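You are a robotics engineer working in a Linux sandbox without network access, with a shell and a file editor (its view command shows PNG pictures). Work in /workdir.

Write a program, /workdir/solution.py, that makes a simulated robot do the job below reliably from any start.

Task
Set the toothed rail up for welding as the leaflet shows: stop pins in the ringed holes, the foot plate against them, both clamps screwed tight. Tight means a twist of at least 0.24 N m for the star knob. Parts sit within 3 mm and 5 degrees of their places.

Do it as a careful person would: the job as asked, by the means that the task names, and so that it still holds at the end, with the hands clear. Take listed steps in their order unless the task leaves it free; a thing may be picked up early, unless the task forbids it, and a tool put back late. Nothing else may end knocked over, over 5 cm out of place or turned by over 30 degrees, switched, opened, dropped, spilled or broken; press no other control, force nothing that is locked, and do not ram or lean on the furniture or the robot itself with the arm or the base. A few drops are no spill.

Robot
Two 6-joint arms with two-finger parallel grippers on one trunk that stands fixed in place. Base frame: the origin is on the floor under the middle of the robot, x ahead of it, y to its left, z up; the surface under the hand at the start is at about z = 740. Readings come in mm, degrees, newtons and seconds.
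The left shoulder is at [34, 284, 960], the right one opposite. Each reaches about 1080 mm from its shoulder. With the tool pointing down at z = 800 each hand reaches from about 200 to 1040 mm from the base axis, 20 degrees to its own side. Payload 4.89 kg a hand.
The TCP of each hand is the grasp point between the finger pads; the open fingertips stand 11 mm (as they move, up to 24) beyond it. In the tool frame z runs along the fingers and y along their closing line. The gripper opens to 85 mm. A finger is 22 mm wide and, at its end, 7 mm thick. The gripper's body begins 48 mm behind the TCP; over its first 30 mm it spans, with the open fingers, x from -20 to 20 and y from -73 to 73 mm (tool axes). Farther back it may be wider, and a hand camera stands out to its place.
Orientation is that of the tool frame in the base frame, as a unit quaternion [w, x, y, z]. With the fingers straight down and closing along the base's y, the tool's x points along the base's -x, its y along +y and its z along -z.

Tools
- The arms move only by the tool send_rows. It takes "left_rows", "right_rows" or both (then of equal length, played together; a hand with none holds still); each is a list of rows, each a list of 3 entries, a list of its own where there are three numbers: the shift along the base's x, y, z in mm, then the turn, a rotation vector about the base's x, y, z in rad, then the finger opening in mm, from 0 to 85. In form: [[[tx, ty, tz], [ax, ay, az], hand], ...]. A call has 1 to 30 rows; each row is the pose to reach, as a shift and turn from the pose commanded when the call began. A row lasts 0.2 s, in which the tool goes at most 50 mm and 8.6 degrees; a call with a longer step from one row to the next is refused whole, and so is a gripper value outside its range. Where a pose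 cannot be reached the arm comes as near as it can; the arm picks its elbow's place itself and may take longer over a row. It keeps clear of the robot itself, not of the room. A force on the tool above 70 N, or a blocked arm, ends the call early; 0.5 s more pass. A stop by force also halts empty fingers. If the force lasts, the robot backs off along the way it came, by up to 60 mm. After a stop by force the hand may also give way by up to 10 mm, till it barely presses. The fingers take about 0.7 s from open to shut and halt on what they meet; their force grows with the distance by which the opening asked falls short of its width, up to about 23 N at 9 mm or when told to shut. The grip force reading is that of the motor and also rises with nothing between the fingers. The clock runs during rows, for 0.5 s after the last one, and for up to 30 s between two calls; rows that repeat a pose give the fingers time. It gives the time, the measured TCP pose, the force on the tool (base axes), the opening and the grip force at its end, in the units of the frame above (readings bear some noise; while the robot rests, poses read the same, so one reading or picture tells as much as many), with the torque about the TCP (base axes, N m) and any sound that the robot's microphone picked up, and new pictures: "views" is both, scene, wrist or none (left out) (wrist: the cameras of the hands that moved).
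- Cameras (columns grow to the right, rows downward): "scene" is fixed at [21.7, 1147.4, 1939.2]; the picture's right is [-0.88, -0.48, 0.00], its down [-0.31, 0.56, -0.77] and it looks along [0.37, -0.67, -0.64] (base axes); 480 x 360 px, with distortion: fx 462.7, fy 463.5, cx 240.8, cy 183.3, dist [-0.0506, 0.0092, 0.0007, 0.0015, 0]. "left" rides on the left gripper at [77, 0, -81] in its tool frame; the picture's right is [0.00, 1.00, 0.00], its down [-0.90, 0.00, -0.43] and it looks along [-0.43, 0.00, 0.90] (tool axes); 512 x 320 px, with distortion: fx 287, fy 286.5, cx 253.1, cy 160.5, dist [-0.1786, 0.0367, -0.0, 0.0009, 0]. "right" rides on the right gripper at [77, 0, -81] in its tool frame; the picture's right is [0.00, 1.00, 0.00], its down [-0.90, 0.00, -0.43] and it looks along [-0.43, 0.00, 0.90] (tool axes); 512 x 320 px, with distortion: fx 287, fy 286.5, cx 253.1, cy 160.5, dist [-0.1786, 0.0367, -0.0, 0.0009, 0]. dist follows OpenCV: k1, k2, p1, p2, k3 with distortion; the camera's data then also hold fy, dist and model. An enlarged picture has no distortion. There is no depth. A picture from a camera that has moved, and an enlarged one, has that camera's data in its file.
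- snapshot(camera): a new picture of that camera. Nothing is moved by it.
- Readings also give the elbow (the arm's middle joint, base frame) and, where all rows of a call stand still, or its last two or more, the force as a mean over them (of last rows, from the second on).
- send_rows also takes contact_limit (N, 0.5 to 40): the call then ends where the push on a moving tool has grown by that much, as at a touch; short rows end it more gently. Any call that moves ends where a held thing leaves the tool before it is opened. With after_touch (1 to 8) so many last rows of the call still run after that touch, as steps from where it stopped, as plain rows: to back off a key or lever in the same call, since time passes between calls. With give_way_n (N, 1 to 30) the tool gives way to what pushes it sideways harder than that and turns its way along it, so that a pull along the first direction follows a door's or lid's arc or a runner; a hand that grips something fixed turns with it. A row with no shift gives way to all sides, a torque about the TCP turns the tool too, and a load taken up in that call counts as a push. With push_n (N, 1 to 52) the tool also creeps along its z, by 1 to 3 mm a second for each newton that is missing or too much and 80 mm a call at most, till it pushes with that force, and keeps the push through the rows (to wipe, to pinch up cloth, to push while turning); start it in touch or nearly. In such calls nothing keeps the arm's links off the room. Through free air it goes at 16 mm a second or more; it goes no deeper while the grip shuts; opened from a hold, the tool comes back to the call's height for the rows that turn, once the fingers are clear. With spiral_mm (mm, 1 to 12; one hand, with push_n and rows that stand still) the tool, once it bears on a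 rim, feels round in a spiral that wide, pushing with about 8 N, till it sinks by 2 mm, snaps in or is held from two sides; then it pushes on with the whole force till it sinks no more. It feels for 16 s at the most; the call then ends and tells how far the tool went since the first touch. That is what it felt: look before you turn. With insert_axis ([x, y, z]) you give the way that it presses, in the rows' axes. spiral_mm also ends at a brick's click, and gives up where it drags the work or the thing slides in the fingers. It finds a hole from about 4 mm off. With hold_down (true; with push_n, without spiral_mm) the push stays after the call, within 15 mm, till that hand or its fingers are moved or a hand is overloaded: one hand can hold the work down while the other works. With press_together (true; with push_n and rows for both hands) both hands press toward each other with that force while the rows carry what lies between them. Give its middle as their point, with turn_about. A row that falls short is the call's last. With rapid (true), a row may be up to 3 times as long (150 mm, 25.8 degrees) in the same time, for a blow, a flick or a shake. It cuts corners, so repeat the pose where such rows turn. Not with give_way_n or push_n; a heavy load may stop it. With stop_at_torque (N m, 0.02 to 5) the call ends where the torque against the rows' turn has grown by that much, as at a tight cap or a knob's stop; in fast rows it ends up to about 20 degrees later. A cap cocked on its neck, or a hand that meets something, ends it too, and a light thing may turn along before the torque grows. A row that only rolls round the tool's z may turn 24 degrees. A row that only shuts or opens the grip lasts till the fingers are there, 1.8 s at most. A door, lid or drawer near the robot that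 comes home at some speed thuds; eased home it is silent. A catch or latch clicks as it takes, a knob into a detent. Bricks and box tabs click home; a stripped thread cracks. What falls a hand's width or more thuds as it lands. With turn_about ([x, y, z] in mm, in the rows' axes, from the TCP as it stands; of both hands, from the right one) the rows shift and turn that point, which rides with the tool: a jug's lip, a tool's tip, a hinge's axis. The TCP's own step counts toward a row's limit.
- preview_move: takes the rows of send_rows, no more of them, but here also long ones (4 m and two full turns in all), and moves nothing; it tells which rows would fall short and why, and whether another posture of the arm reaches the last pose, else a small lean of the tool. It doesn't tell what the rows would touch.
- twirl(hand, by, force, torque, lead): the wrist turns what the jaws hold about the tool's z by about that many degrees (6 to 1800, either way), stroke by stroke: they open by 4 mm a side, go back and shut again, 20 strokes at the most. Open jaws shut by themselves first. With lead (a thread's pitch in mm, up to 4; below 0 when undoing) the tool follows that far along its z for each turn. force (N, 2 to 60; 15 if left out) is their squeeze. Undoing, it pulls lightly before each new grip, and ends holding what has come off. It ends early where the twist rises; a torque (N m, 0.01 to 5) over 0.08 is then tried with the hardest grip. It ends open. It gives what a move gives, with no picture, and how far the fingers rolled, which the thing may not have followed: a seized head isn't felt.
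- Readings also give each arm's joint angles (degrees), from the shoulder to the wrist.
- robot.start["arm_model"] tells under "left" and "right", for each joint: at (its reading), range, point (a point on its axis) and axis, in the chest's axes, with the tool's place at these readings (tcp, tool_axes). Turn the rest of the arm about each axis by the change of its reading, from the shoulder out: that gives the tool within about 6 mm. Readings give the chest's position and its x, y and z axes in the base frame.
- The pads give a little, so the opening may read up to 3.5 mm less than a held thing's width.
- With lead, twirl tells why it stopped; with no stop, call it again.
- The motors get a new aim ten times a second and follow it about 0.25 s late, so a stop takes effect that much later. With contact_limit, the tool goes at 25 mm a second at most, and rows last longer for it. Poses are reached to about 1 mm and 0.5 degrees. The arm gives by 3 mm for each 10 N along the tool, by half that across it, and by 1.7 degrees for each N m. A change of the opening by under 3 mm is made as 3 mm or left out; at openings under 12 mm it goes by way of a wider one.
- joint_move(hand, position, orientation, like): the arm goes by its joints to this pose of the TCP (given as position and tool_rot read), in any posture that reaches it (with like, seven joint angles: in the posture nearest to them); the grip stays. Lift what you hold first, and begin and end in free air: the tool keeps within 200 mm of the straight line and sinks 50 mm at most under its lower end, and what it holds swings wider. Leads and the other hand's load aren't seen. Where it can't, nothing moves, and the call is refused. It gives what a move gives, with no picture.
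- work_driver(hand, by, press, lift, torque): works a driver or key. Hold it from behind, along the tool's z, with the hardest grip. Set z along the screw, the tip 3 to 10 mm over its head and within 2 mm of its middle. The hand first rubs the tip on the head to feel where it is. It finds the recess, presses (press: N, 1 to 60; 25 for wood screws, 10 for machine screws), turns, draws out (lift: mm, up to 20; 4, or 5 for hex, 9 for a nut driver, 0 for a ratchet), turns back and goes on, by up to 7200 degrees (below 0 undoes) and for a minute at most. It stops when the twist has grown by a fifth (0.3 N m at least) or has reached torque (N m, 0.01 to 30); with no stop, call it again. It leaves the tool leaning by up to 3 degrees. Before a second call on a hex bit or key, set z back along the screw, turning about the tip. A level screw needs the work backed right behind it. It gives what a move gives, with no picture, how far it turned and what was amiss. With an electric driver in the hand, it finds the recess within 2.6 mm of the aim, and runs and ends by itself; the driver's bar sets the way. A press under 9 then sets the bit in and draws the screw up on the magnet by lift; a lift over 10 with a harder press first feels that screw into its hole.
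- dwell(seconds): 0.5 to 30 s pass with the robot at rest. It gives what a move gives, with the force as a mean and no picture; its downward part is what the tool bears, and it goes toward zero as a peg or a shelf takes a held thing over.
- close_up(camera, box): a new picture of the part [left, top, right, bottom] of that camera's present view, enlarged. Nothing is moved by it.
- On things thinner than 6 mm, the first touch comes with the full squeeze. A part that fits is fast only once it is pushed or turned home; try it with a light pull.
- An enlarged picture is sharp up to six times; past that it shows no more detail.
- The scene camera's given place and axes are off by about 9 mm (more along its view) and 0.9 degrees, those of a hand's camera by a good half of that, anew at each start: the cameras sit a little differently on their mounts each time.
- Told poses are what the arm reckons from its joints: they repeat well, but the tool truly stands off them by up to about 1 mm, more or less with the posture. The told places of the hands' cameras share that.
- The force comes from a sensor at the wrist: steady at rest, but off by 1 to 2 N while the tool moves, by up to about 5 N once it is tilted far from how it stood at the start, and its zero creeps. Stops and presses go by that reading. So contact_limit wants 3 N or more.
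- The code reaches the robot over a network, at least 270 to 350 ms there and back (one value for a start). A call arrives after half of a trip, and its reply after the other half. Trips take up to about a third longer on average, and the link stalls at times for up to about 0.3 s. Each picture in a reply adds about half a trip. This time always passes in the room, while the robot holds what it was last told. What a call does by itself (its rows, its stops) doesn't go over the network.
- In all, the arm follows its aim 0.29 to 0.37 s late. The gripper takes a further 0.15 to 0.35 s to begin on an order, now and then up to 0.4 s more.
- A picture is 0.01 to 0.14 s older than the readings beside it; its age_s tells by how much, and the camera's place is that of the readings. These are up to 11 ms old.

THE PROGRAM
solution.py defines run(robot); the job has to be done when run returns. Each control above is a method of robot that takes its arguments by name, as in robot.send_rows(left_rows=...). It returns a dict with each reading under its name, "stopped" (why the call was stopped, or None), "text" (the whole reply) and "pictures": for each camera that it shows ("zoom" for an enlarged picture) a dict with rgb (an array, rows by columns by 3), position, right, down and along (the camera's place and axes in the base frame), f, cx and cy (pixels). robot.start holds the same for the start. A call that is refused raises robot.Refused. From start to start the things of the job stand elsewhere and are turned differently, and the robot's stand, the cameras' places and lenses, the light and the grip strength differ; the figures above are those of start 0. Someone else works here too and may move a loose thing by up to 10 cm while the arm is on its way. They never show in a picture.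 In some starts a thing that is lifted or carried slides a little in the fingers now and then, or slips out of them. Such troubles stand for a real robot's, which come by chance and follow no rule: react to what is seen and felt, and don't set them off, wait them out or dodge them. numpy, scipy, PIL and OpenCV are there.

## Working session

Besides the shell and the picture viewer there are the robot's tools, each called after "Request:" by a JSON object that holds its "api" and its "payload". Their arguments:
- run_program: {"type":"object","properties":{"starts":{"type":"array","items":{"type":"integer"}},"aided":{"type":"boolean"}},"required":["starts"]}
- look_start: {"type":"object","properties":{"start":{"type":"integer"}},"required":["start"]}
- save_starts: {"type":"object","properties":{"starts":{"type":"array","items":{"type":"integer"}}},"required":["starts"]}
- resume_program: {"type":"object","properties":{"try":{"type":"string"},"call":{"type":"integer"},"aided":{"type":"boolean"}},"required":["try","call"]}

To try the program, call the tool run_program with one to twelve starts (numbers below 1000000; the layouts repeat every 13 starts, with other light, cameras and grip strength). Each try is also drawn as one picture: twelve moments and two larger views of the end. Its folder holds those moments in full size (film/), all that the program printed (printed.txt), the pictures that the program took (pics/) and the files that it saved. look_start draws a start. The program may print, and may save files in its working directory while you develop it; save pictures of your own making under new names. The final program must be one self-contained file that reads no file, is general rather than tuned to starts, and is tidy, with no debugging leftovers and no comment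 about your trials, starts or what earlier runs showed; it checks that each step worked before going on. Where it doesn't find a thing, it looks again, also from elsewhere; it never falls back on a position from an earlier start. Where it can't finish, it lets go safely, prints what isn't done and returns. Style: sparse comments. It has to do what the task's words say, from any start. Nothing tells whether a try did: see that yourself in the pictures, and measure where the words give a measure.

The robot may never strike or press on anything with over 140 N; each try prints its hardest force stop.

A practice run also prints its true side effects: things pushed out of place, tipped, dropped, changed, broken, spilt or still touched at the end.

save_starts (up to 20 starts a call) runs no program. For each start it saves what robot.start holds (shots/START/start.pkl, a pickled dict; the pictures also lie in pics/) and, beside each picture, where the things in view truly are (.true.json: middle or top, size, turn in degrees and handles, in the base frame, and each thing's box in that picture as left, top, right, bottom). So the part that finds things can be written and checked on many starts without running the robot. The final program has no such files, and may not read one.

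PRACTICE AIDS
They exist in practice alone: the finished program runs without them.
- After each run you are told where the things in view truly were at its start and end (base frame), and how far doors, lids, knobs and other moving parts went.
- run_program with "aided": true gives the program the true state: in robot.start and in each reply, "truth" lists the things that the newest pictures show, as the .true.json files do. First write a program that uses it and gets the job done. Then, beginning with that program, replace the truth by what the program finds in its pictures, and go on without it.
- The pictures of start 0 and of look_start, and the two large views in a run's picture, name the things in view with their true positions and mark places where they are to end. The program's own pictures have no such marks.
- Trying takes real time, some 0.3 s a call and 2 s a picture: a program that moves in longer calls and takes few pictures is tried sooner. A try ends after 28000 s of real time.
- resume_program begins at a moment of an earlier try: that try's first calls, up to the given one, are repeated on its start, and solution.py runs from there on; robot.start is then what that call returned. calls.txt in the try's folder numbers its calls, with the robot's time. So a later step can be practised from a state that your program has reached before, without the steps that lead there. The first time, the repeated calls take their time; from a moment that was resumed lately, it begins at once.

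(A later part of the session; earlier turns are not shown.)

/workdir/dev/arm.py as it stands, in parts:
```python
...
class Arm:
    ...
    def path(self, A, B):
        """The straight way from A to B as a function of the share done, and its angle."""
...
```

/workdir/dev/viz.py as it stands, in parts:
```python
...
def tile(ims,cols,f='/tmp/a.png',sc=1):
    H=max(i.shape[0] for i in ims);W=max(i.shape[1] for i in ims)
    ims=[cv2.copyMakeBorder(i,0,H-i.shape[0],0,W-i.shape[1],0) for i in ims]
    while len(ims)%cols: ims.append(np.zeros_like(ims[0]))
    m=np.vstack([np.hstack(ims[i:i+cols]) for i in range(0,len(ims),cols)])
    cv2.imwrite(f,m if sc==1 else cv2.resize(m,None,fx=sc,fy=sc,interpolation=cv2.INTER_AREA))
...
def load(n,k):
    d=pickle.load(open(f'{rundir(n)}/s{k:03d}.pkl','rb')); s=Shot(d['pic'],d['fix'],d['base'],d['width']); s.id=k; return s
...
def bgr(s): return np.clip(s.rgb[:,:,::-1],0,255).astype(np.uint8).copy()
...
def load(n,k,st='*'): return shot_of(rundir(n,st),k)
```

Request:
{"api": "run_program", "payload": {"starts": [33,34,35,36,37,38,39,40,41,42,43,44], "aided": true}}

```text
start 33: the program ran to its end; ended at 694 s after 426 calls; force stops 0; side effects: none; picture: runs/017_start33/film.png
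truly, at the start (base frame, mm): stop pin middle [619.0, -307.0, 759.0], turned -153.0 degrees; stop pin middle [609.0, -469.0, 759.0], turned -54.0 degrees; stop pin middle [579.0, -534.0, 759.0], turned -41.0 degrees; slotted foot plate middle [510.0, 206.0, 756.0], turned -83.0 degrees; toothed plate middle [679.0, 176.0, 776.0], turned -94.0 degrees; notched rib middle [620.0, 261.0, 767.0], turned -94.0 degrees; notched rib middle [615.0, 179.0, 767.0], turned -94.0 degrees; round-topped end plate middle [610.0, 97.0, 781.0], turned -94.0 degrees; strap clamp middle [440.0, -218.0, 747.0], turned -175.0 degrees; strap clamp middle [554.0, -404.0, 750.0], turned -82.0 degrees; star knob middle [823.0, -365.0, 752.0], turned -143.0 degrees; star knob middle [447.0, -28.0, 752.0], turned 30.0 degrees; batten middle [571.0, -371.0, 744.0], turned -82.0 degrees; pin block middle [688.0, -370.0, 751.0], turned -90.0 degrees; plate rest middle [509.0, 208.0, 746.0], turned -83.0 degrees; plate holder middle [647.0, 177.0, 751.0], turned -94.0 degrees
truly, at the end (base frame, mm): stop pin middle [618.0, -5.0, 782.0], turned -54.0 degrees; stop pin middle [618.0, -105.0, 782.0], turned -40.0 degrees; slotted foot plate middle [581.0, -66.0, 781.0], turned -90.0 degrees; toothed plate middle [582.0, -59.0, 808.0], turned -90.0 degrees; notched rib middle [582.0, -89.0, 806.0], turned -180.0 degrees; notched rib middle [581.0, -19.0, 806.0], turned -180.0 degrees; round-topped end plate middle [581.0, -156.0, 813.0], turned 0.0 degrees; strap clamp middle [539.0, 20.0, 787.0], turned -90.0 degrees; strap clamp middle [538.0, -130.0, 787.0], turned -90.0 degrees; star knob middle [538.0, -130.0, 817.0], turned -140.0 degrees; star knob middle [538.0, 20.0, 817.0], turned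 40.0 degrees; batten middle [571.0, -371.0, 744.0], turned -82.0 degrees; pin block middle [688.0, -370.0, 751.0], turned -90.0 degrees; plate rest middle [509.0, 208.0, 746.0], turned -83.0 degrees; plate holder middle [647.0, 177.0, 751.0], turned -94.0 degrees

start 34: the program ran to its end; ended at 760 s after 448 calls; force stops 0; side effects: none; picture: runs/017_start34/film.png
truly, at the start (base frame, mm): stop pin middle [837.0, -164.0, 759.0], turned 116.0 degrees; stop pin middle [905.0, -302.0, 759.0], turned -72.0 degrees; stop pin middle [960.0, -374.0, 759.0], turned 72.0 degrees; slotted foot plate middle [631.0, 294.0, 756.0], turned -90.0 degrees; toothed plate middle [818.0, 345.0, 776.0], turned -82.0 degrees; notched rib middle [743.0, 415.0, 767.0], turned -82.0 degrees; notched rib middle [755.0, 334.0, 767.0], turned -82.0 degrees; round-topped end plate middle [767.0, 253.0, 781.0], turned -82.0 degrees; strap clamp middle [615.0, -226.0, 750.0], turned -69.0 degrees; strap clamp middle [637.0, -282.0, 750.0], turned -69.0 degrees; star knob middle [819.0, -99.0, 752.0], turned 25.0 degrees; star knob middle [662.0, -427.0, 752.0], turned 174.0 degrees; batten middle [646.0, -247.0, 744.0], turned -69.0 degrees; pin block middle [788.0, -270.0, 751.0], turned -90.0 degrees; plate rest middle [631.0, 297.0, 746.0], turned -90.0 degrees
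truly, at the end (base frame, mm): stop pin middle [668.0, 145.0, 782.0], turned 121.0 degrees; stop pin middle [718.0, 95.0, 782.0], turned -72.0 degrees; stop pin middle [718.0, -5.0, 782.0], turned 74.0 degrees; slotted foot plate middle [681.0, 34.0, 781.0], turned -90.0 degrees; toothed plate middle [681.0, 40.0, 808.0], turned -90.0 degrees; notched rib middle [681.0, 11.0, 806.0], turned -180.0 degrees; notched rib middle [680.0, 81.0, 806.0], turned -180.0 degrees; round-topped end plate middle [682.0, -56.0, 813.0], turned -180.0 degrees; strap clamp middle [639.0, 120.0, 787.0], turned -90.0 degrees; strap clamp middle [639.0, -30.0, 787.0], turned -90.0 degrees; star knob middle [638.0, 120.0, 817.0], turned 44.0 degrees; star knob middle [638.0, -30.0, 817.0], turned 160.0 degrees; plate rest middle [631.0, 297.0, 746.0], turned -90.0 degrees; batten middle [646.0, -247.0, 744.0], turned -69.0 degrees
EXAMINE nothing star knob [1191.32 -396.5   752.27] 0.27 128
  search [ 821. -330.  740.] 130 [array([1188., -363.,  752.])]
EXAMINE nothing star knob [1188.1  -363.12  752.27] 0.25 131
  search [ 601. -330.  740.] 133 [array([ 664., -429.,  752.])]

start 35: the program ran to its end; ended at 772 s after 466 calls; force stops 0; side effects: none; picture: runs/017_start35/film.png
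truly, at the start (base frame, mm): stop pin middle [643.0, -267.0, 752.0], turned -90.0 degrees; stop pin middle [793.0, -326.0, 759.0], turned -149.0 degrees; stop pin middle [847.0, -399.0, 759.0], turned -111.0 degrees; slotted foot plate middle [571.0, 201.0, 756.0], turned -76.0 degrees; toothed plate middle [753.0, 270.0, 776.0], turned -70.0 degrees; notched rib middle [665.0, 324.0, 767.0], turned -70.0 degrees; notched rib middle [693.0, 247.0, 767.0], turned -70.0 degrees; round-topped end plate middle [721.0, 170.0, 781.0], turned -70.0 degrees; strap clamp middle [551.0, -260.0, 747.0], turned -30.0 degrees; strap clamp middle [575.0, -405.0, 747.0], turned 72.0 degrees; star knob middle [562.0, -565.0, 752.0], turned 137.0 degrees; star knob middle [477.0, -378.0, 752.0], turned -9.0 degrees; plate rest middle [571.0, 204.0, 746.0], turned -76.0 degrees; batten middle [640.0, -335.0, 744.0], turned -90.0 degrees; plate holder middle [723.0, 258.0, 751.0], turned -70.0 degrees; pin block middle [712.0, -341.0, 751.0], turned -91.0 degrees
truly, at the end (base frame, mm): stop pin middle [668.0, -105.0, 782.0], turned -94.0 degrees; stop pin middle [618.0, 46.0, 782.0], turned -147.0 degrees; stop pin middle [668.0, -5.0, 782.0], turned -111.0 degrees; slotted foot plate middle [631.0, -66.0, 781.0], turned -90.0 degrees; toothed plate middle [631.0, -60.0, 808.0], turned -90.0 degrees; notched rib middle [631.0, -89.0, 806.0], turned -180.0 degrees; notched rib middle [631.0, -19.0, 806.0], turned -179.0 degrees; round-topped end plate middle [632.0, -156.0, 813.0], turned 0.0 degrees; strap clamp middle [588.0, 20.0, 787.0], turned -90.0 degrees; strap clamp middle [589.0, -130.0, 787.0], turned -90.0 degrees; star knob middle [588.0, -130.0, 817.0], turned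 160.0 degrees; star knob middle [588.0, 20.0, 817.0], turned -20.0 degrees; batten middle [640.0, -335.0, 744.0], turned -90.0 degrees; pin block middle [712.0, -341.0, 751.0], turned -91.0 degrees; plate rest middle [571.0, 204.0, 746.0], turned -76.0 degrees; plate holder middle [723.0, 258.0, 751.0], turned -70.0 degrees
SLID clamp [-1.36  0.6   1.35  0.   17.72 -0.06] [0.13 0.3  0.82] 22.0 109
seat clamp 3 [ 0.43  0.18  2.32 -0.17 -0.23 -0.  ]
seat clamp 4 [ 0.46  0.51  0.74 -0.1   0.01 -0.03]

start 36: the program ran to its end; ended at 670 s after 406 calls; force stops 0; side effects: none; picture: runs/017_start36/film.png
truly, at the start (base frame, mm): stop pin middle [606.0, -247.0, 759.0], turned 8.0 degrees; stop pin middle [802.0, -372.0, 752.0], turned -112.0 degrees; stop pin middle [584.0, -569.0, 759.0], turned 51.0 degrees; slotted foot plate middle [517.0, 244.0, 756.0], turned -99.0 degrees; toothed plate middle [727.0, 184.0, 776.0], turned -100.0 degrees; notched rib middle [678.0, 274.0, 767.0], turned -100.0 degrees; notched rib middle [664.0, 194.0, 767.0], turned -100.0 degrees; round-topped end plate middle [650.0, 113.0, 781.0], turned -100.0 degrees; strap clamp middle [493.0, -316.0, 747.0], turned -26.0 degrees; strap clamp middle [552.0, -357.0, 747.0], turned 0.0 degrees; star knob middle [493.0, -403.0, 752.0], turned 149.0 degrees; star knob middle [485.0, -476.0, 752.0], turned 69.0 degrees; pin block middle [729.0, -345.0, 751.0], turned -108.0 degrees; batten middle [590.0, -335.0, 744.0], turned -90.0 degrees; plate rest middle [518.0, 246.0, 746.0], turned -99.0 degrees; plate holder middle [696.0, 188.0, 751.0], turned -100.0 degrees
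truly, at the end (base frame, mm): stop pin middle [568.0, 45.0, 782.0], turned 101.0 degrees; stop pin middle [618.0, -5.0, 782.0], turned -11.0 degrees; stop pin middle [618.0, -105.0, 782.0], turned 52.0 degrees; slotted foot plate middle [582.0, -66.0, 781.0], turned -90.0 degrees; toothed plate middle [582.0, -60.0, 808.0], turned -90.0 degrees; notched rib middle [658.0, 197.0, 783.0], turned -80.0 degrees; notched rib middle [582.0, -19.0, 806.0], turned 0.0 degrees; round-topped end plate middle [581.0, -157.0, 813.0], turned 0.0 degrees; strap clamp middle [493.0, -316.0, 747.0], turned -26.0 degrees; strap clamp middle [552.0, -357.0, 747.0], turned 0.0 degrees; star knob middle [493.0, -403.0, 752.0], turned 149.0 degrees; star knob middle [485.0, -476.0, 752.0], turned 69.0 degrees; batten middle [590.0, -335.0, 744.0], turned -90.0 degrees; plate rest middle [518.0, 246.0, 746.0], turned -99.0 degrees; pin block middle [729.0, -345.0, 751.0], turned -108.0 degrees
The rib is looked for again: it slipped out.
  LOST [642. 142. 823.] from [678. 275. 766.] 103
  search [722. 270. 740.] 109 [array([1052.,  447.,  743.])]
EXAMINE nothing rib [1051.85  446.86  742.52] 0.32 110
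  search [502. 270. 740.] 111 [array([677., 188., 743.])]
EXAMINE nothing rib [676.92 188.46 742.52] 0.19 112
  search [502. -80. 740.] 114 [array([680., 224., 743.])]
EXAMINE nothing rib [679.9  223.96 742.52] 0.16 115
  search [581. -89. 777.] 118 [array([971., 488., 743.]), array([675., 226., 743.])]
EXAMINE nothing rib [971.19 487.66 742.52] 0.29 119
EXAMINE nothing rib [675.28 226.34 742.52] 0.15 120
  search [502. -80. 740.] 121 [array([679., 224., 743.])]
EXAMINE nothing rib [678.95 223.91 742.52] 0.16 122
  search [502. 270. 740.] 125 [array([679., 188., 743.])]
EXAMINE nothing rib [678.73 187.55 742.52] 0.18 126
Stopped: no loose rib was found. Not done: rib 2, the foot plate against the pins, clamp 1, clamp 2, the foot plate against the pins, star knob 1, star knob 2

start 37: the program ran to its end; ended at 733 s after 427 calls; force stops 0; side effects: none; picture: runs/017_start37/film.png
truly, at the start (base frame, mm): stop pin middle [772.0, -136.0, 759.0], turned -27.0 degrees; stop pin middle [598.0, -372.0, 759.0], turned 48.0 degrees; stop pin middle [718.0, -503.0, 759.0], turned -31.0 degrees; slotted foot plate middle [506.0, 185.0, 756.0], turned -88.0 degrees; toothed plate middle [746.0, 296.0, 776.0], turned -91.0 degrees; notched rib middle [683.0, 378.0, 767.0], turned -91.0 degrees; notched rib middle [682.0, 296.0, 767.0], turned -91.0 degrees; round-topped end plate middle [680.0, 214.0, 781.0], turned -91.0 degrees; strap clamp middle [576.0, -235.0, 747.0], turned -104.0 degrees; strap clamp middle [518.0, -364.0, 747.0], turned 70.0 degrees; star knob middle [828.0, -377.0, 752.0], turned -65.0 degrees; star knob middle [680.0, -428.0, 752.0], turned 101.0 degrees; plate rest middle [506.0, 187.0, 746.0], turned -88.0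 degrees; batten middle [640.0, -285.0, 744.0], turned -90.0 degrees; plate holder middle [714.0, 296.0, 751.0], turned -91.0 degrees; pin block middle [738.0, -320.0, 751.0], turned -90.0 degrees
truly, at the end (base frame, mm): stop pin middle [618.0, 95.0, 782.0], turned -24.0 degrees; stop pin middle [668.0, 45.0, 782.0], turned 49.0 degrees; slotted foot plate middle [631.0, -17.0, 781.0], turned -90.0 degrees; toothed plate middle [632.0, -11.0, 808.0], turned -90.0 degrees; notched rib middle [632.0, -40.0, 806.0], turned -180.0 degrees; notched rib middle [632.0, 30.0, 806.0], turned -180.0 degrees; round-topped end plate middle [632.0, -107.0, 813.0], turned 0.0 degrees; strap clamp middle [589.0, 70.0, 787.0], turned -90.0 degrees; strap clamp middle [590.0, -80.0, 787.0], turned -90.0 degrees; star knob middle [588.0, 70.0, 817.0], turned -80.0 degrees; star knob middle [588.0, -80.0, 817.0], turned 95.0 degrees; batten middle [640.0, -285.0, 744.0], turned -90.0 degrees; plate rest middle [506.0, 187.0, 746.0], turned -88.0 degrees; plate holder middle [714.0, 296.0, 751.0], turned -91.0 degrees; pin block middle [738.0, -320.0, 751.0], turned -90.0 degrees

start 38: the program ran to its end; ended at 725 s after 445 calls; force stops 0; side effects: none; picture: runs/017_start38/film.png
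truly, at the start (base frame, mm): stop pin middle [880.0, -213.0, 759.0], turned 107.0 degrees; stop pin middle [887.0, -372.0, 759.0], turned -41.0 degrees; stop pin middle [755.0, -491.0, 759.0], turned -124.0 degrees; slotted foot plate middle [614.0, 218.0, 756.0], turned -72.0 degrees; toothed plate middle [792.0, 208.0, 776.0], turned -93.0 degrees; notched rib middle [732.0, 291.0, 767.0], turned -93.0 degrees; notched rib middle [728.0, 209.0, 767.0], turned -93.0 degrees; round-topped end plate middle [724.0, 127.0, 781.0], turned -93.0 degrees; strap clamp middle [689.0, -294.0, 747.0], turned -10.0 degrees; strap clamp middle [618.0, -351.0, 747.0], turned -156.0 degrees; star knob middle [567.0, -146.0, 752.0], turned -113.0 degrees; star knob middle [545.0, -341.0, 752.0], turned -20.0 degrees; plate rest middle [613.0, 220.0, 746.0], turned -72.0 degrees; batten middle [740.0, -335.0, 744.0], turned -90.0 degrees; plate holder middle [760.0, 208.0, 751.0], turned -93.0 degrees; pin block middle [838.0, -370.0, 751.0], turned -90.0 degrees
truly, at the end (base frame, mm): stop pin middle [718.0, 46.0, 782.0], turned 107.0 degrees; stop pin middle [768.0, -5.0, 782.0], turned -41.0 degrees; slotted foot plate middle [731.0, -66.0, 781.0], turned -90.0 degrees; toothed plate middle [731.0, -60.0, 808.0], turned -90.0 degrees; notched rib middle [731.0, -89.0, 806.0], turned 0.0 degrees; notched rib middle [732.0, -19.0, 806.0], turned 0.0 degrees; round-topped end plate middle [731.0, -156.0, 813.0], turned 0.0 degrees; strap clamp middle [689.0, 20.0, 787.0], turned -90.0 degrees; strap clamp middle [689.0, -130.0, 787.0], turned -90.0 degrees; star knob middle [688.0, 20.0, 817.0], turned -80.0 degrees; star knob middle [688.0, -130.0, 817.0], turned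 -20.0 degrees; plate rest middle [613.0, 220.0, 746.0], turned -72.0 degrees; batten middle [740.0, -335.0, 744.0], turned -90.0 degrees

start 39: the program ran to its end; ended at 641 s after 361 calls; force stops 0; side effects: none; picture: runs/017_start39/film.png
truly, at the start (base frame, mm): stop pin middle [904.0, -169.0, 752.0], turned -58.0 degrees; stop pin middle [877.0, -307.0, 752.0], turned -109.0 degrees; stop pin middle [988.0, -353.0, 759.0], turned -92.0 degrees; slotted foot plate middle [631.0, 235.0, 756.0], turned -84.0 degrees; toothed plate middle [778.0, 235.0, 776.0], turned -95.0 degrees; notched rib middle [721.0, 321.0, 767.0], turned -95.0 degrees; notched rib middle [714.0, 239.0, 767.0], turned -95.0 degrees; round-topped end plate middle [707.0, 157.0, 781.0], turned -95.0 degrees; strap clamp middle [590.0, -101.0, 747.0], turned -83.0 degrees; strap clamp middle [687.0, -359.0, 750.0], turned -92.0 degrees; star knob middle [579.0, -204.0, 752.0], turned 53.0 degrees; star knob middle [654.0, -305.0, 752.0], turned -37.0 degrees; batten middle [708.0, -330.0, 744.0], turned -92.0 degrees; pin block middle [814.0, -266.0, 751.0], turned -111.0 degrees; plate rest middle [631.0, 238.0, 746.0], turned -84.0 degrees; plate holder middle [746.0, 236.0, 751.0], turned -95.0 degrees
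truly, at the end (base frame, mm): stop pin middle [768.0, -55.0, 782.0], turned 108.0 degrees; stop pin middle [768.0, 45.0, 782.0], turned 41.0 degrees; slotted foot plate middle [731.0, -16.0, 781.0], turned -90.0 degrees; toothed plate middle [732.0, -10.0, 808.0], turned -90.0 degrees; notched rib middle [721.0, 321.0, 767.0], turned -95.0 degrees; notched rib middle [731.0, 31.0, 806.0], turned -180.0 degrees; round-topped end plate middle [732.0, -106.0, 813.0], turned -180.0 degrees; strap clamp middle [590.0, -101.0, 747.0], turned -83.0 degrees; strap clamp middle [687.0, -359.0, 750.0], turned -92.0 degrees; star knob middle [579.0, -204.0, 752.0], turned 53.0 degrees; star knob middle [654.0, -305.0, 752.0], turned -37.0 degrees; batten middle [708.0, -330.0, 744.0], turned -92.0 degrees; plate rest middle [631.0, 238.0, 746.0], turned -84.0 degrees
  search [872. 318. 739.] 111 [array([496., 243., 742.]), array([503.,  88., 742.])]
EXAMINE nothing rib [495.79 243.39 741.66] 0.14 112
EXAMINE nothing rib [502.64  87.66 741.66] 0.16 113
Stopped: no loose rib was found. Not done: rib 2, the foot plate against the pins, clamp 1, clamp 2, the foot plate against the pins, star knob 1, star knob 2

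start 40: the program ran to its end; ended at 794 s after 468 calls; force stops 0; side effects: none; picture: runs/017_start40/film.png
truly, at the start (base frame, mm): stop pin middle [760.0, -160.0, 759.0], turned 12.0 degrees; stop pin middle [795.0, -245.0, 759.0], turned 11.0 degrees; stop pin middle [505.0, -311.0, 759.0], turned -101.0 degrees; slotted foot plate middle [483.0, 370.0, 756.0], turned -101.0 degrees; toothed plate middle [680.0, 350.0, 776.0], turned -68.0 degrees; notched rib middle [591.0, 400.0, 767.0], turned -68.0 degrees; notched rib middle [621.0, 324.0, 767.0], turned -68.0 degrees; round-topped end plate middle [652.0, 248.0, 781.0], turned -68.0 degrees; strap clamp middle [615.0, -188.0, 750.0], turned -96.0 degrees; strap clamp middle [509.0, -192.0, 747.0], turned -179.0 degrees; star knob middle [420.0, -233.0, 752.0], turned 131.0 degrees; star knob middle [600.0, -343.0, 752.0], turned 130.0 degrees; batten middle [632.0, -220.0, 744.0], turned -96.0 degrees; pin block middle [688.0, -270.0, 751.0], turned -90.0 degrees; plate holder middle [651.0, 336.0, 751.0], turned -68.0 degrees; plate rest middle [483.0, 372.0, 746.0], turned -101.0 degrees
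truly, at the end (base frame, mm): stop pin middle [618.0, -5.0, 782.0], turned 72.0 degrees; stop pin middle [618.0, 95.0, 782.0], turned -102.0 degrees; slotted foot plate middle [581.0, 33.0, 781.0], turned -90.0 degrees; toothed plate middle [581.0, 40.0, 808.0], turned -90.0 degrees; notched rib middle [582.0, 10.0, 806.0], turned -1.0 degrees; notched rib middle [582.0, 80.0, 806.0], turned 0.0 degrees; round-topped end plate middle [581.0, -57.0, 813.0], turned 0.0 degrees; strap clamp middle [538.0, -30.0, 787.0], turned -90.0 degrees; strap clamp middle [539.0, 120.0, 787.0], turned -90.0 degrees; star knob middle [538.0, 120.0, 817.0], turned 155.0 degrees; star knob middle [538.0, -30.0, 817.0], turned 160.0 degrees; plate rest middle [483.0, 372.0, 746.0], turned -101.0 degrees; plate holder middle [651.0, 336.0, 751.0], turned -68.0 degrees; pin block middle [688.0, -270.0, 751.0], turned -90.0 degrees; batten middle [632.0, -220.0, 744.0], turned -96.0 degrees
The stop pin is looked for again: it has been moved.
  LOST [ 761. -159.  758.] from [ 761. -159.  758.] 25
  search [ 761. -159.  740.] 26 [array([790., -96., 752.])]

start 41: the program ran to its end; ended at 718 s after 429 calls; force stops 0; side effects: none; picture: runs/017_start41/film.png
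truly, at the start (base frame, mm): stop pin middle [735.0, -172.0, 759.0], turned 45.0 degrees; stop pin middle [895.0, -279.0, 759.0], turned -129.0 degrees; stop pin middle [663.0, -385.0, 759.0], turned -77.0 degrees; slotted foot plate middle [540.0, 311.0, 756.0], turned -101.0 degrees; toothed plate middle [740.0, 377.0, 776.0], turned -84.0 degrees; notched rib middle [667.0, 450.0, 767.0], turned -84.0 degrees; notched rib middle [676.0, 368.0, 767.0], turned -84.0 degrees; round-topped end plate middle [685.0, 287.0, 781.0], turned -84.0 degrees; strap clamp middle [590.0, -164.0, 747.0], turned 17.0 degrees; strap clamp middle [557.0, -260.0, 747.0], turned 109.0 degrees; star knob middle [953.0, -332.0, 752.0], turned 153.0 degrees; star knob middle [588.0, -394.0, 752.0], turned 1.0 degrees; plate holder middle [708.0, 372.0, 751.0], turned -84.0 degrees; plate rest middle [540.0, 313.0, 746.0], turned -101.0 degrees; batten middle [690.0, -235.0, 744.0], turned -90.0 degrees; pin block middle [788.0, -270.0, 751.0], turned -90.0 degrees
truly, at the end (base frame, mm): stop pin middle [668.0, 145.0, 782.0], turned 94.0 degrees; stop pin middle [718.0, 95.0, 782.0], turned -128.0 degrees; stop pin middle [718.0, -5.0, 782.0], turned -78.0 degrees; slotted foot plate middle [681.0, 33.0, 781.0], turned -90.0 degrees; toothed plate middle [682.0, 40.0, 808.0], turned -90.0 degrees; notched rib middle [681.0, 11.0, 806.0], turned 0.0 degrees; notched rib middle [682.0, 80.0, 806.0], turned 0.0 degrees; round-topped end plate middle [681.0, -56.0, 813.0], turned 0.0 degrees; strap clamp middle [638.0, 120.0, 787.0], turned -90.0 degrees; strap clamp middle [639.0, -30.0, 787.0], turned -90.0 degrees; star knob middle [638.0, -30.0, 817.0], turned 160.0 degrees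; star knob middle [638.0, 120.0, 817.0], turned 40.0 degrees; plate rest middle [540.0, 313.0, 746.0], turned -101.0 degrees; plate holder middle [708.0, 372.0, 751.0], turned -84.0 degrees; batten middle [690.0, -235.0, 744.0], turned -90.0 degrees

start 42: the program ran to its end; ended at 758 s after 479 calls; force stops 0; side effects: none; picture: runs/017_start42/film.png
truly, at the start (base frame, mm): stop pin middle [672.0, -362.0, 759.0], turned 145.0 degrees; stop pin middle [851.0, -374.0, 759.0], turned -15.0 degrees; stop pin middle [710.0, -573.0, 759.0], turned 59.0 degrees; slotted foot plate middle [486.0, 188.0, 756.0], turned -77.0 degrees; toothed plate middle [707.0, 265.0, 776.0], turned -101.0 degrees; notched rib middle [660.0, 356.0, 767.0], turned -101.0 degrees; notched rib middle [644.0, 276.0, 767.0], turned -101.0 degrees; round-topped end plate middle [629.0, 195.0, 781.0], turned -101.0 degrees; strap clamp middle [572.0, -282.0, 750.0], turned -106.0 degrees; strap clamp middle [556.0, -340.0, 750.0], turned -106.0 degrees; star knob middle [499.0, -404.0, 752.0], turned -21.0 degrees; star knob middle [497.0, -206.0, 752.0], turned 160.0 degrees; plate rest middle [486.0, 190.0, 746.0], turned -77.0 degrees; batten middle [584.0, -317.0, 744.0], turned -106.0 degrees; plate holder middle [675.0, 270.0, 751.0], turned -101.0 degrees; pin block middle [738.0, -370.0, 751.0], turned -90.0 degrees
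truly, at the end (base frame, mm): stop pin middle [618.0, 46.0, 782.0], turned 148.0 degrees; stop pin middle [668.0, -5.0, 782.0], turned -15.0 degrees; stop pin middle [668.0, -105.0, 782.0], turned 60.0 degrees; slotted foot plate middle [631.0, -66.0, 781.0], turned -90.0 degrees; toothed plate middle [631.0, -59.0, 808.0], turned -90.0 degrees; notched rib middle [631.0, -89.0, 806.0], turned -179.0 degrees; notched rib middle [631.0, -19.0, 806.0], turned -180.0 degrees; round-topped end plate middle [631.0, -156.0, 813.0], turned -180.0 degrees; strap clamp middle [588.0, 20.0, 787.0], turned -90.0 degrees; strap clamp middle [590.0, -130.0, 787.0], turned -90.0 degrees; star knob middle [588.0, -130.0, 817.0], turned -20.0 degrees; star knob middle [588.0, 20.0, 817.0], turned 156.0 degrees; batten middle [584.0, -317.0, 744.0], turned -106.0 degrees; plate rest middle [486.0, 190.0, 746.0], turned -77.0 degrees; plate holder middle [675.0, 270.0, 751.0], turned -101.0 degrees; pin block middle [738.0, -370.0, 751.0], turned -90.0 degrees
The stop pin is looked for again: it has been moved.
  LOST [ 671. -361.  759.] from [ 671. -361.  759.] 25
  search [ 671. -361.  740.] 26 [array([ 612., -352.,  758.]), array([ 671., -114.,  789.])]
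seat end plate 3 [-0.65 -0.63  6.25 -0.2  -0.27  0.21]
seat end plate 4 [-0.28 -0.75  6.12 -0.25 -0.18  0.22]
seat end plate 5 [-0.32 -0.94  5.36 -0.52 -0.28  0.22]
seat end plate 6 [-0.44 -0.66  5.22 -0.31 -0.04 -0.23]
seat end plate 7 [-0.38 -0.63  0.24 -0.22  0.03 -0.23]
seat rib 3 [-0.44 -0.63 -0.12 -0.26 -0.11 -0.19]

start 43: the program ran to its end; ended at 900 s after 565 calls; force stops 0; side effects: none; picture: runs/017_start43/film.png
truly, at the start (base frame, mm): stop pin middle [745.0, -188.0, 759.0], turned 61.0 degrees; stop pin middle [737.0, -252.0, 759.0], turned 137.0 degrees; stop pin middle [584.0, -458.0, 759.0], turned 86.0 degrees; slotted foot plate middle [464.0, 259.0, 756.0], turned -93.0 degrees; toothed plate middle [662.0, 204.0, 776.0], turned -115.0 degrees; notched rib middle [638.0, 304.0, 767.0], turned -115.0 degrees; notched rib middle [604.0, 229.0, 767.0], turned -115.0 degrees; round-topped end plate middle [569.0, 155.0, 781.0], turned -115.0 degrees; strap clamp middle [586.0, -262.0, 747.0], turned -121.0 degrees; strap clamp middle [571.0, -398.0, 750.0], turned -92.0 degrees; star knob middle [499.0, -295.0, 752.0], turned 92.0 degrees; star knob middle [756.0, -403.0, 752.0], turned -8.0 degrees; pin block middle [688.0, -370.0, 751.0], turned -90.0 degrees; batten middle [593.0, -369.0, 744.0], turned -92.0 degrees; plate holder middle [633.0, 216.0, 751.0], turned -115.0 degrees; plate rest middle [465.0, 261.0, 746.0], turned -93.0 degrees
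truly, at the end (base frame, mm): stop pin middle [568.0, 45.0, 782.0], turned 60.0 degrees; stop pin middle [618.0, -5.0, 782.0], turned 139.0 degrees; stop pin middle [618.0, -105.0, 782.0], turned 83.0 degrees; slotted foot plate middle [581.0, -66.0, 781.0], turned -90.0 degrees; toothed plate middle [581.0, -60.0, 808.0], turned -90.0 degrees; notched rib middle [582.0, -89.0, 806.0], turned -179.0 degrees; notched rib middle [581.0, -19.0, 806.0], turned -179.0 degrees; round-topped end plate middle [582.0, -156.0, 813.0], turned -180.0 degrees; strap clamp middle [539.0, 20.0, 787.0], turned -90.0 degrees; strap clamp middle [539.0, -130.0, 787.0], turned -90.0 degrees; star knob middle [538.0, 20.0, 817.0], turned 100.0 degrees; star knob middle [538.0, -130.0, 817.0], turned -20.0 degrees; batten middle [593.0, -369.0, 744.0], turned -92.0 degrees; plate rest middle [465.0, 261.0, 746.0], turned -93.0 degrees; pin block middle [688.0, -370.0, 751.0], turned -90.0 degrees; plate holder middle [633.0, 216.0, 751.0], turned -115.0 degrees
seat toothed plate 3 [ 1.11  0.2   7.58  0.09 -0.47 -0.05]
seat toothed plate 4 [-0.23 -0.54  8.68  0.01 -0.14  0.  ]
seat toothed plate 5 [ 0.28  0.64  8.21 -0.04 -0.26  0.06]
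seat toothed plate 6 [ 0.54  0.33  8.06 -0.01 -0.17  0.04]
seat toothed plate 7 [-0.53  0.09  8.96  0.   -0.09  0.02]
seat toothed plate 8 [-0.48  0.1   8.94 -0.04 -0.12 -0.03]
seat toothed plate 9 [ 0.31 -0.98  8.93 -0.03 -0.15  0.  ]
seat toothed plate 10 [-0.54 -0.12  9.07 -0.04 -0.14  0.03]
seat toothed plate 11 [ 0.59  0.85  8.02 -0.02 -0.16  0.05]
The toothed plate is looked for again: it does not go in.
  LOST [662. 204. 778.] from [662. 204. 776.] 82
gap 0.67 [-13.56 -12.64   0.89   1.82  -0.08  -0.04]
gap 0.90 [-13.86 -12.84   0.91   1.86  -0.17  -0.09]

start 44: the program ran to its end; ended at 467 s after 280 calls; force stops 0; side effects: none; picture: runs/017_start44/film.png
truly, at the start (base frame, mm): stop pin middle [890.0, -62.0, 759.0], turned 108.0 degrees; stop pin middle [996.0, -117.0, 759.0], turned -94.0 degrees; stop pin middle [682.0, -307.0, 759.0], turned 62.0 degrees; slotted foot plate middle [617.0, 324.0, 756.0], turned -98.0 degrees; toothed plate middle [840.0, 350.0, 776.0], turned -62.0 degrees; notched rib middle [747.0, 392.0, 767.0], turned -62.0 degrees; notched rib middle [784.0, 319.0, 767.0], turned -62.0 degrees; round-topped end plate middle [822.0, 246.0, 781.0], turned -62.0 degrees; strap clamp middle [734.0, -112.0, 750.0], turned -103.0 degrees; strap clamp middle [721.0, -170.0, 750.0], turned -103.0 degrees; star knob middle [870.0, -363.0, 752.0], turned 49.0 degrees; star knob middle [671.0, -221.0, 752.0], turned 93.0 degrees; plate rest middle [617.0, 326.0, 746.0], turned -98.0 degrees; batten middle [748.0, -146.0, 744.0], turned -103.0 degrees; plate holder middle [813.0, 334.0, 751.0], turned -62.0 degrees; pin block middle [838.0, -220.0, 751.0], turned -90.0 degrees
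truly, at the end (base frame, mm): stop pin middle [718.0, 195.0, 782.0], turned 110.0 degrees; stop pin middle [768.0, 145.0, 782.0], turned -147.0 degrees; stop pin middle [768.0, 45.0, 782.0], turned 60.0 degrees; slotted foot plate middle [731.0, 83.0, 781.0], turned -90.0 degrees; toothed plate middle [865.0, 369.0, 742.0], turned -63.0 degrees; notched rib middle [722.0, 407.0, 767.0], turned -84.0 degrees; notched rib middle [730.0, 325.0, 767.0], turned -84.0 degrees; round-topped end plate middle [738.0, 247.0, 781.0], turned -85.0 degrees; strap clamp middle [734.0, -112.0, 750.0], turned -103.0 degrees; strap clamp middle [721.0, -170.0, 750.0], turned -103.0 degrees; star knob middle [870.0, -363.0, 752.0], turned 49.0 degrees; star knob middle [671.0, -221.0, 752.0], turned 93.0 degrees; plate rest middle [617.0, 326.0, 746.0], turned -98.0 degrees; plate holder middle [761.0, 329.0, 751.0], turned -84.0 degrees
The toothed plate is looked for again: it does not go in.
  LOST [841. 348. 805.] from [841. 348. 776.] 71
gap 0.61 [-13.09 -12.23  -0.07   0.64  -0.01   0.35]
  search [743. 368. 740.] 82 [array([763., 326., 751.])]
  search [841. 348. 740.] 87 [array([865., 366., 742.])]
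Stopped: there is no way to take the toothed plate as it lies. Not done: the toothed plate, the end plate, rib 1, rib 2, the foot plate against the pins, clamp 1, clamp 2, the foot plate against the pins, star knob 1, star knob 2
```

```bash
cd /workdir; cat > dev/tr.sh <<'E'
# usage: tr.sh run start pattern before after
grep -m1 -B $4 -A $5 "$3" /workdir/runs/$(printf %03d $1)_start$2/trace.txt | grep -v "^shot" | sed -e 's/stopped in row \([0-9]*\) ([a-z]* hand): \(.\{22\}\).*/STOP\1 \2/' -e "s/{'contact_limit': \([0-9]*\)}/c\1/" -e 's/  */ /g' -e 's/^send //' -e 's/ {}//g' | cut -c1-170
E
sh dev/tr.sh 17 44 "plan toothed" 0 50; echo; grep "^holder\|^  " runs/017_start39/trace.txt | cut -c1-140
```

```text
plan toothed plate True 0.2 [ -5. 0. 41.62 0. 180. 0. ] (17, 17)
left 12 [140.09 248.55 -80.53] F [-0.5, -0.4, 0.3] [0.05, -0.1, 0.02] w 16.7
left 5 c8 [ 0. 0. -22.02] F [-0.4, -0.3, 0.3] [0.03, -0.05, 0.04] w 16.7
take toothed plate off [-0.1 -0.23 0. -0. 0.01 0.01] q 0.88 62
left 4 c5 [ -0.1 -0.16 -15. ] F [0.0, 0.0, 0.4] [-0.02, 0.0, 0.05] w 16.7
left 6 c5 [ 0. 0. -20.] F [-0.5, -0.2, 0.7] [0.04, -0.06, 0.03] w 16.7
left 2 [0. 0. 0.] F [-0.7, -0.4, 1.0] [0.04, -0.05, 0.09] w 4.9
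left 6 [ 0. 0. 30.] F [-0.5, -0.1, -3.8] [0.02, -0.11, 0.02] w 4.9
in hand toothed plate [-0.03 0.1 -0. -0.02 0. 0.2 ] [0.59 0.62 0.69] 4.9 64
left 1 [0. 0. 8.06] F [-0.7, -0.7, -3.9] [0.09, -0.08, -0.01] w 4.9
left 11 [-110.57 -260.59 28.74] F [-0.1, 0.8, -3.4] [-0.11, -0.03, 0.0] w 4.9
left 4 c8 [ 0. -0. -19.79] F [-0.3, -3.3, -4.2] [-0.16, -0.04, 0.01] w 4.9 STOP4 the force on the tool 
in hand toothed plate [-0.07 0.01 -0. -0. 0.01 0.09] [0.5 0.54 0.54] 4.9 65
left 1 [ 0. 0. 12.11] F [-0.2, -0.2, -3.4] [0.02, -0.04, 0.0] w 4.9
left 1 [-0.21 0.41 -4.68] F [-0.1, 0.0, -3.4] [-0.01, -0.02, 0.03] w 4.9
left 4 c8 [ 0. 0. -19.79] F [0.0, -2.6, -2.8] [-0.11, -0.18, 0.05] w 4.9 STOP4 the force on the tool 
in hand toothed plate [-0.03 -0.01 0. 0. 0.01 -0.02] [0.5 0.55 0.58] 4.9 66
left 1 [ 0. 0. 11.93] F [-0.1, 0.0, -3.5] [0.0, -0.01, -0.01] w 4.9
left 1 [ 0.01 0.25 -4.79] F [-0.1, -0.2, -3.0] [0.02, -0.03, 0.01] w 4.9
left 4 c8 [ 0. 0. -19.79] F [-0.3, -1.1, -2.1] [0.05, -0.06, 0.08] w 4.9 STOP4 the force on the tool 
in hand toothed plate [-0. 0.08 0. -0.03 0.02 0.01] [0.48 0.54 0.51] 4.9 67
left 1 [ 0. 0. 13.06] F [-0.2, 0.0, -3.8] [-0.01, -0.03, -0.01] w 4.9
left 11 [110.74 260.46 -30.61] F [-0.1, -0.9, -1.7] [0.11, 0.01, 0.02] w 4.9
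left 3 c8 [ 0. 0. -10.41] F [-1.3, -0.5, 5.3] [0.11, -0.01, 0.02] w 4.9
in hand toothed plate [ 0.02 -0.16 0. 0. -0. 0.02] [0.52 0.52 0.56] 4.9 68
left 1 [0. 0. 7.63] F [0.0, 0.0, -3.5] [-0.02, 0.0, 0.0] w 4.9
left 1 [ 0.14 0.07 -0.86] F [-0.7, -0.3, -2.7] [0.02, -0.12, 0.01] w 4.9
left 3 c8 [ 0. 0. -10.41] F [-0.2, -0.2, 0.1] [0.03, -0.08, 0.04] w 4.9 STOP3 the force on the tool 
in hand toothed plate [-0.02 -0.01 0. -0. -0. 0. ] [0.54 0.53 0.55] 4.9 69
left 1 [0. 0. 7.77] F [0.0, -0.5, -3.5] [0.05, -0.02, 0.0] w 4.9
left 1 [-0.14 -0.04 -1.01] F [-0.3, 0.0, -3.4] [-0.05, -0.06, -0.01] w 4.9
left 3 c8 [ 0. 0. -10.41] F [-0.2, 0.2, -1.9] [-0.07, -0.08, 0.02] w 4.9 STOP3 the force on the tool 
in hand toothed plate [ 0.04 0.01 0. -0.01 -0.01 0.04] [0.54 0.54 0.54] 4.9 70
 LOST [841. 348. 805.] from [841. 348. 776.] 71
left 2 [0. 0. 0.] F [0.2, 0.1, 0.2] [-0.02, -0.02, 0.02] w 16.7
left 6 [ 0. 0. 40.] F [-0.5, -0.3, -0.4] [0.02, -0.05, -0.01] w 16.7
left 14 [-140.64 -282.36 67.87] F [-0.3, -0.4, -0.2] [0.06, -0.02, 0.01] w 85.3
left 10 [ 0.14 33.97 0.13] F [-0.5, -0.7, -0.1] [0.08, -0.11, 0.0] w 85.3
checked foot plate [ 0.1 -0.57 -0.09 0.08 0.06 0.34] q 0.90 [72, 73]

holder [745.37 234.17 739.04  -0.08   0.    85.39] q 0.53 [63, 64]
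holder toothed plate [0.65 0.65 0.55 0.45 0.45 0.41 0.39 0.26]
   [ -4.76 -32.05  12.82   0.16  -0.15 179.96]
holder end plate [0.69 0.69 0.36 0.29 0.27 0.24]
   [-81.91  32.05  13.08   0.08  -0.06  -0.05]
holder rib [0.55 0.55 0.43 0.27 0.27 0.25 0.23]
   [ 0.2  31.93  6.05  0.21  0.06  0.02]
holder [745.13 234.1  738.84  -0.07   0.12  85.42] q 0.69 [103, 104]
holder toothed plate []
holder end plate []
holder rib [0.44 0.26 0.25]
  search [730. -41. 776.] 105 []
  search [652. -32. 739.] 106 []
  search [872. -32. 739.] 107 []
  search [ 652. -382.  739.] 108 []
  search [652. 318. 739.] 109 []
  search [ 872. -382.  739.] 110 []
  search [872. 318. 739.] 111 [array([496., 243., 742.]), array([503.,  88., 742.])]
```

```bash
cd /workdir; sh dev/tr.sh 17 43 "plan foot" 0 42
```

```text
plan foot plate True 0.3 [ -1. 0. 22.76 180. -0. 0. ] (62, 62)
left 14 [ 92.05 1.49 -92.68] F [-0.1, 0.2, 0.7] [-0.03, 0.02, -0.03] w 62.4
take foot plate off [ 0.26 0.54 -0.03 -0.01 0. 0.19] q 0.63 55
left 3 c5 [ 0.27 0.55 -14.98] F [-0.1, 0.3, -0.1] [-0.06, 0.0, 0.02] w 62.4
left 6 c5 [ 0. 0. -20.] F [0.1, 0.1, 0.4] [-0.02, 0.02, 0.0] w 62.4
left 2 [0. 0. 0.] F [0.2, 0.6, 0.5] [-0.07, 0.03, 0.0] w 50.0
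left 6 [ 0. 0. 30.] F [0.5, 0.6, -6.1] [-0.11, 0.07, 0.01] w 50.0
in hand foot plate [ 0.15 0.06 0. -0.01 0.03 -0.05] [0.7 0.71 0.71] 50.0 57
left 13 [ 115.57 -327.5 38.73] F [0.0, 0.3, -6.2] [-0.05, 0.0, 0.02] w 50.0
left 3 c8 [ 0. 0. -10.77] F [0.7, -0.1, -5.4] [-0.01, 0.12, 0.02] w 50.0
in hand foot plate [ 0.08 0.15 -0.01 -0.01 0.02 0.09] [0.79 0.8 0.83] 50.0 58
left 1 c8 [ 0.11 0.08 -4.92] F [0.1, 0.4, -5.5] [-0.07, 0.03, 0.0] w 50.0
left 16 c4 [ 0. 0. -30.] F [0.4, 0.6, -5.9] [-0.09, 0.07, 0.01] w 50.0 STOP16 the force on the tool 
in hand foot plate [ 0.04 0.06 -0.01 -0. -0.03 -0.02] [0.76 0.77 0.77] 50.0 59
seat foot plate 0 [-0.02 0.19 0.14 -0.02 -0.01 -0.16]
left 1 [0. 0. 0.5] F [0.1, 0.4, -6.0] [-0.07, 0.02, 0.01] w 50.0
left 3 c12 [-0.02 2.93 0. ] F [0.3, -2.3, -5.7] [-0.09, 0.06, 0.03] w 50.0
left 3 c12 [2.96 0.02 0. ] F [-3.1, -4.0, -5.2] [-0.19, 0.08, 0.15] w 50.0
pushed [-1.23 1.26 -0.16] [-3.1 -4. -5.2]
left 2 [0. 0. 0.] F [0.1, 0.1, -0.1] [-0.03, 0.02, 0.01] w 62.8
left 6 [ 0. 0. 40.] F [0.1, 0.3, -0.3] [-0.07, 0.01, -0.03] w 62.8
left 10 [-32.51 -20.92 91.59] F [0.1, 0.6, -0.1] [-0.1, 0.02, -0.02] w 85.3
left 10 [-0.05 34.04 0.15] F [-0.3, 0.6, 0.2] [-0.07, -0.03, 0.0] w 85.3
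checked foot plate [-1.5 1.1 0.53 1.18 -0.03 0.01] q 0.71 [60, 61]
left 10 [ 0.89 -32.56 0.57] F [0.4, 0.5, 0.0] [-0.06, 0.04, -0.01] w 85.3
left 10 [ 0. 34.11 0.04] F [0.0, 0.3, 0.1] [-0.07, 0.01, 0.01] w 85.3
checked foot plate [-0.13 0.04 0.1 0.37 -0.07 -0. ] q 0.71 [62, 63]
gap -0.02 [-13.64 -11.97 0.62 1.55 -0.1 0.01]
plan toothed plate True 0.2 [ -5. 0. 41.62 180. -0. 0. ] (17, 17)
left 14 [110.5 252.3 -80.97] F [0.2, -0.3, 0.3] [0.04, 0.03, 0.0] w 16.8
left 5 c8 [ 0. 0. -22.02] F [0.2, 0.3, 0.1] [-0.05, 0.03, 0.02] w 16.8
take toothed plate off [-0.86 -0.47 0. 0.01 -0. 0.17] q 0.79 64
left 3 c5 [ -0.8 -0.48 -14.93] F [0.0, 0.8, 0.2] [-0.09, 0.01, 0.01] w 16.8
```

```bash
cd /workdir/dev; cat > show.py <<'E'
import sys
from viz import *
n,st=int(sys.argv[1]),int(sys.argv[2]); ks=list(map(int,sys.argv[3:]))
ims=[]
for k in ks:
    s=load(n,k,st); im=np.clip(255*(bgr(s)/255)**0.7,0,255).astype(np.uint8).copy(); cv2.putText(im,str(k),(5,20),0,.7,(0,255,255),2); ims.append(im)
    print(k,s.rgb.shape,s.tool[:3,3])
tile([cv2.resize(i,(512,320)) for i in ims],2 if len(ims)<5 else 3)
E
python3 show.py 17 44 61 64 65 68; sed -n '/plan toothed/,+30p' ../runs/017_start44/trace.txt | grep -m1 "stopped in" | cut -c1-600
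```

```text
61 (320, 512, 3) [701.63  97.86 931.26]
64 (320, 512, 3) [841.35 346.16 823.83]
65 (320, 512, 3) [731.56  84.36 853.23]
68 (320, 512, 3) [841.57 346.3  823.57]
send left 4 {'contact_limit': 8} [  0.    -0.   -19.79] F [-0.3, -3.3, -4.2] [-0.16, -0.04, 0.01] w 4.9 stopped in row 4 (left hand): the force on the tool changed by as much as was asked; the commanded pose now lies on the row's line, as far along as the tool got {'stopped in row 4 (left hand)': "the force on the tool changed by as much as was asked; the commanded pose now lies on the row's line, as far along as the tool got"}
```

View /tmp/a.png

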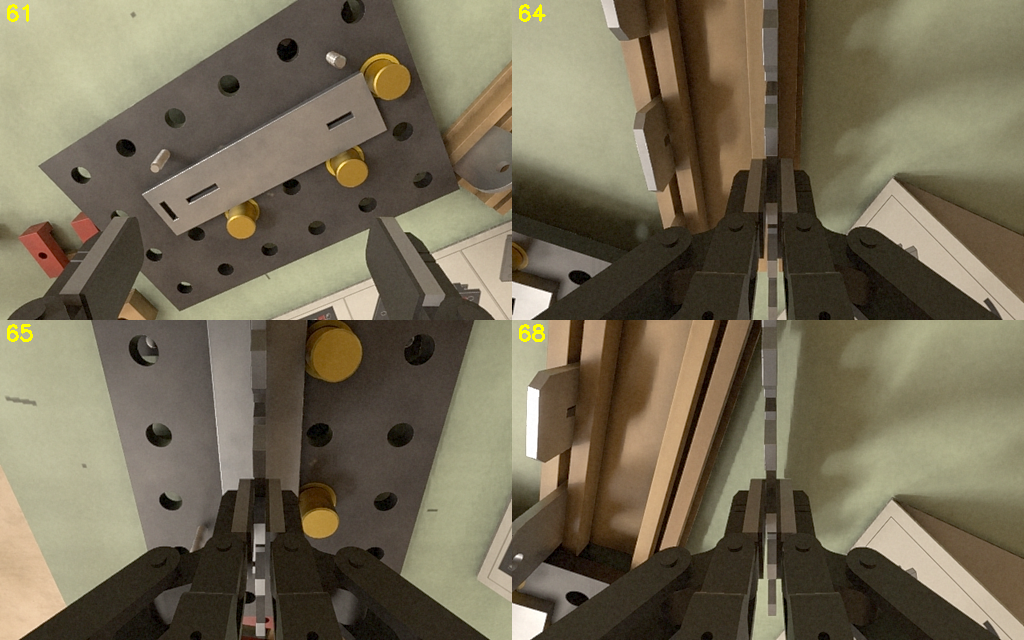

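```bash
cd /workdir/dev; grep "^holder\|^   \[" ../runs/017_start44/trace.txt | head -9 | cut -c1-120; cat > /tmp/q.py <<'E'
import sys; sys.path.insert(0,'/workdir/dev')
from viz import *
ims=[]
for k in (63,64,65,68):
    s=load(17,k,44); im=np.clip(255*(bgr(s)/255)**0.7,0,255).astype(np.uint8)
    print(s.f,s.c)
    ims.append(cv2.resize(im[:,216:296],None,fx=2.5,fy=2.5,interpolation=cv2.INTER_CUBIC))
tile(ims,4)
E
python3 /tmp/q.py
```

```text
holder [812.88 331.8  739.34  -0.07  -0.11 117.31] q 0.64 [49, 50]
holder toothed plate [0.71 0.71 0.59 0.5  0.5  0.46 0.44 0.34]
   [ -4.99 -32.06  12.88  -0.04  -0.32 179.96]
holder end plate [0.79 0.79 0.45 0.37 0.32 0.28]
   [-82.03  31.97  12.85   0.    -0.02  -0.02]
holder rib [0.71 0.7  0.63 0.63 0.32 0.31 0.3 ]
   [-0.04 31.93  6.17  0.17  0.04  0.02]
   [81.99 32.06  6.26  0.21  0.01  0.01]
holder [803.81 326.24 739.46  -0.09  -0.17 116.99] q 0.22 [80, 81]
[229.3 229.3] [253.3 160. ]
[280.9 280.9] [263.2 129.3]
[280.9 280.9] [263.2 129.3]
[281.7 281.7] [262.5 129.3]
```

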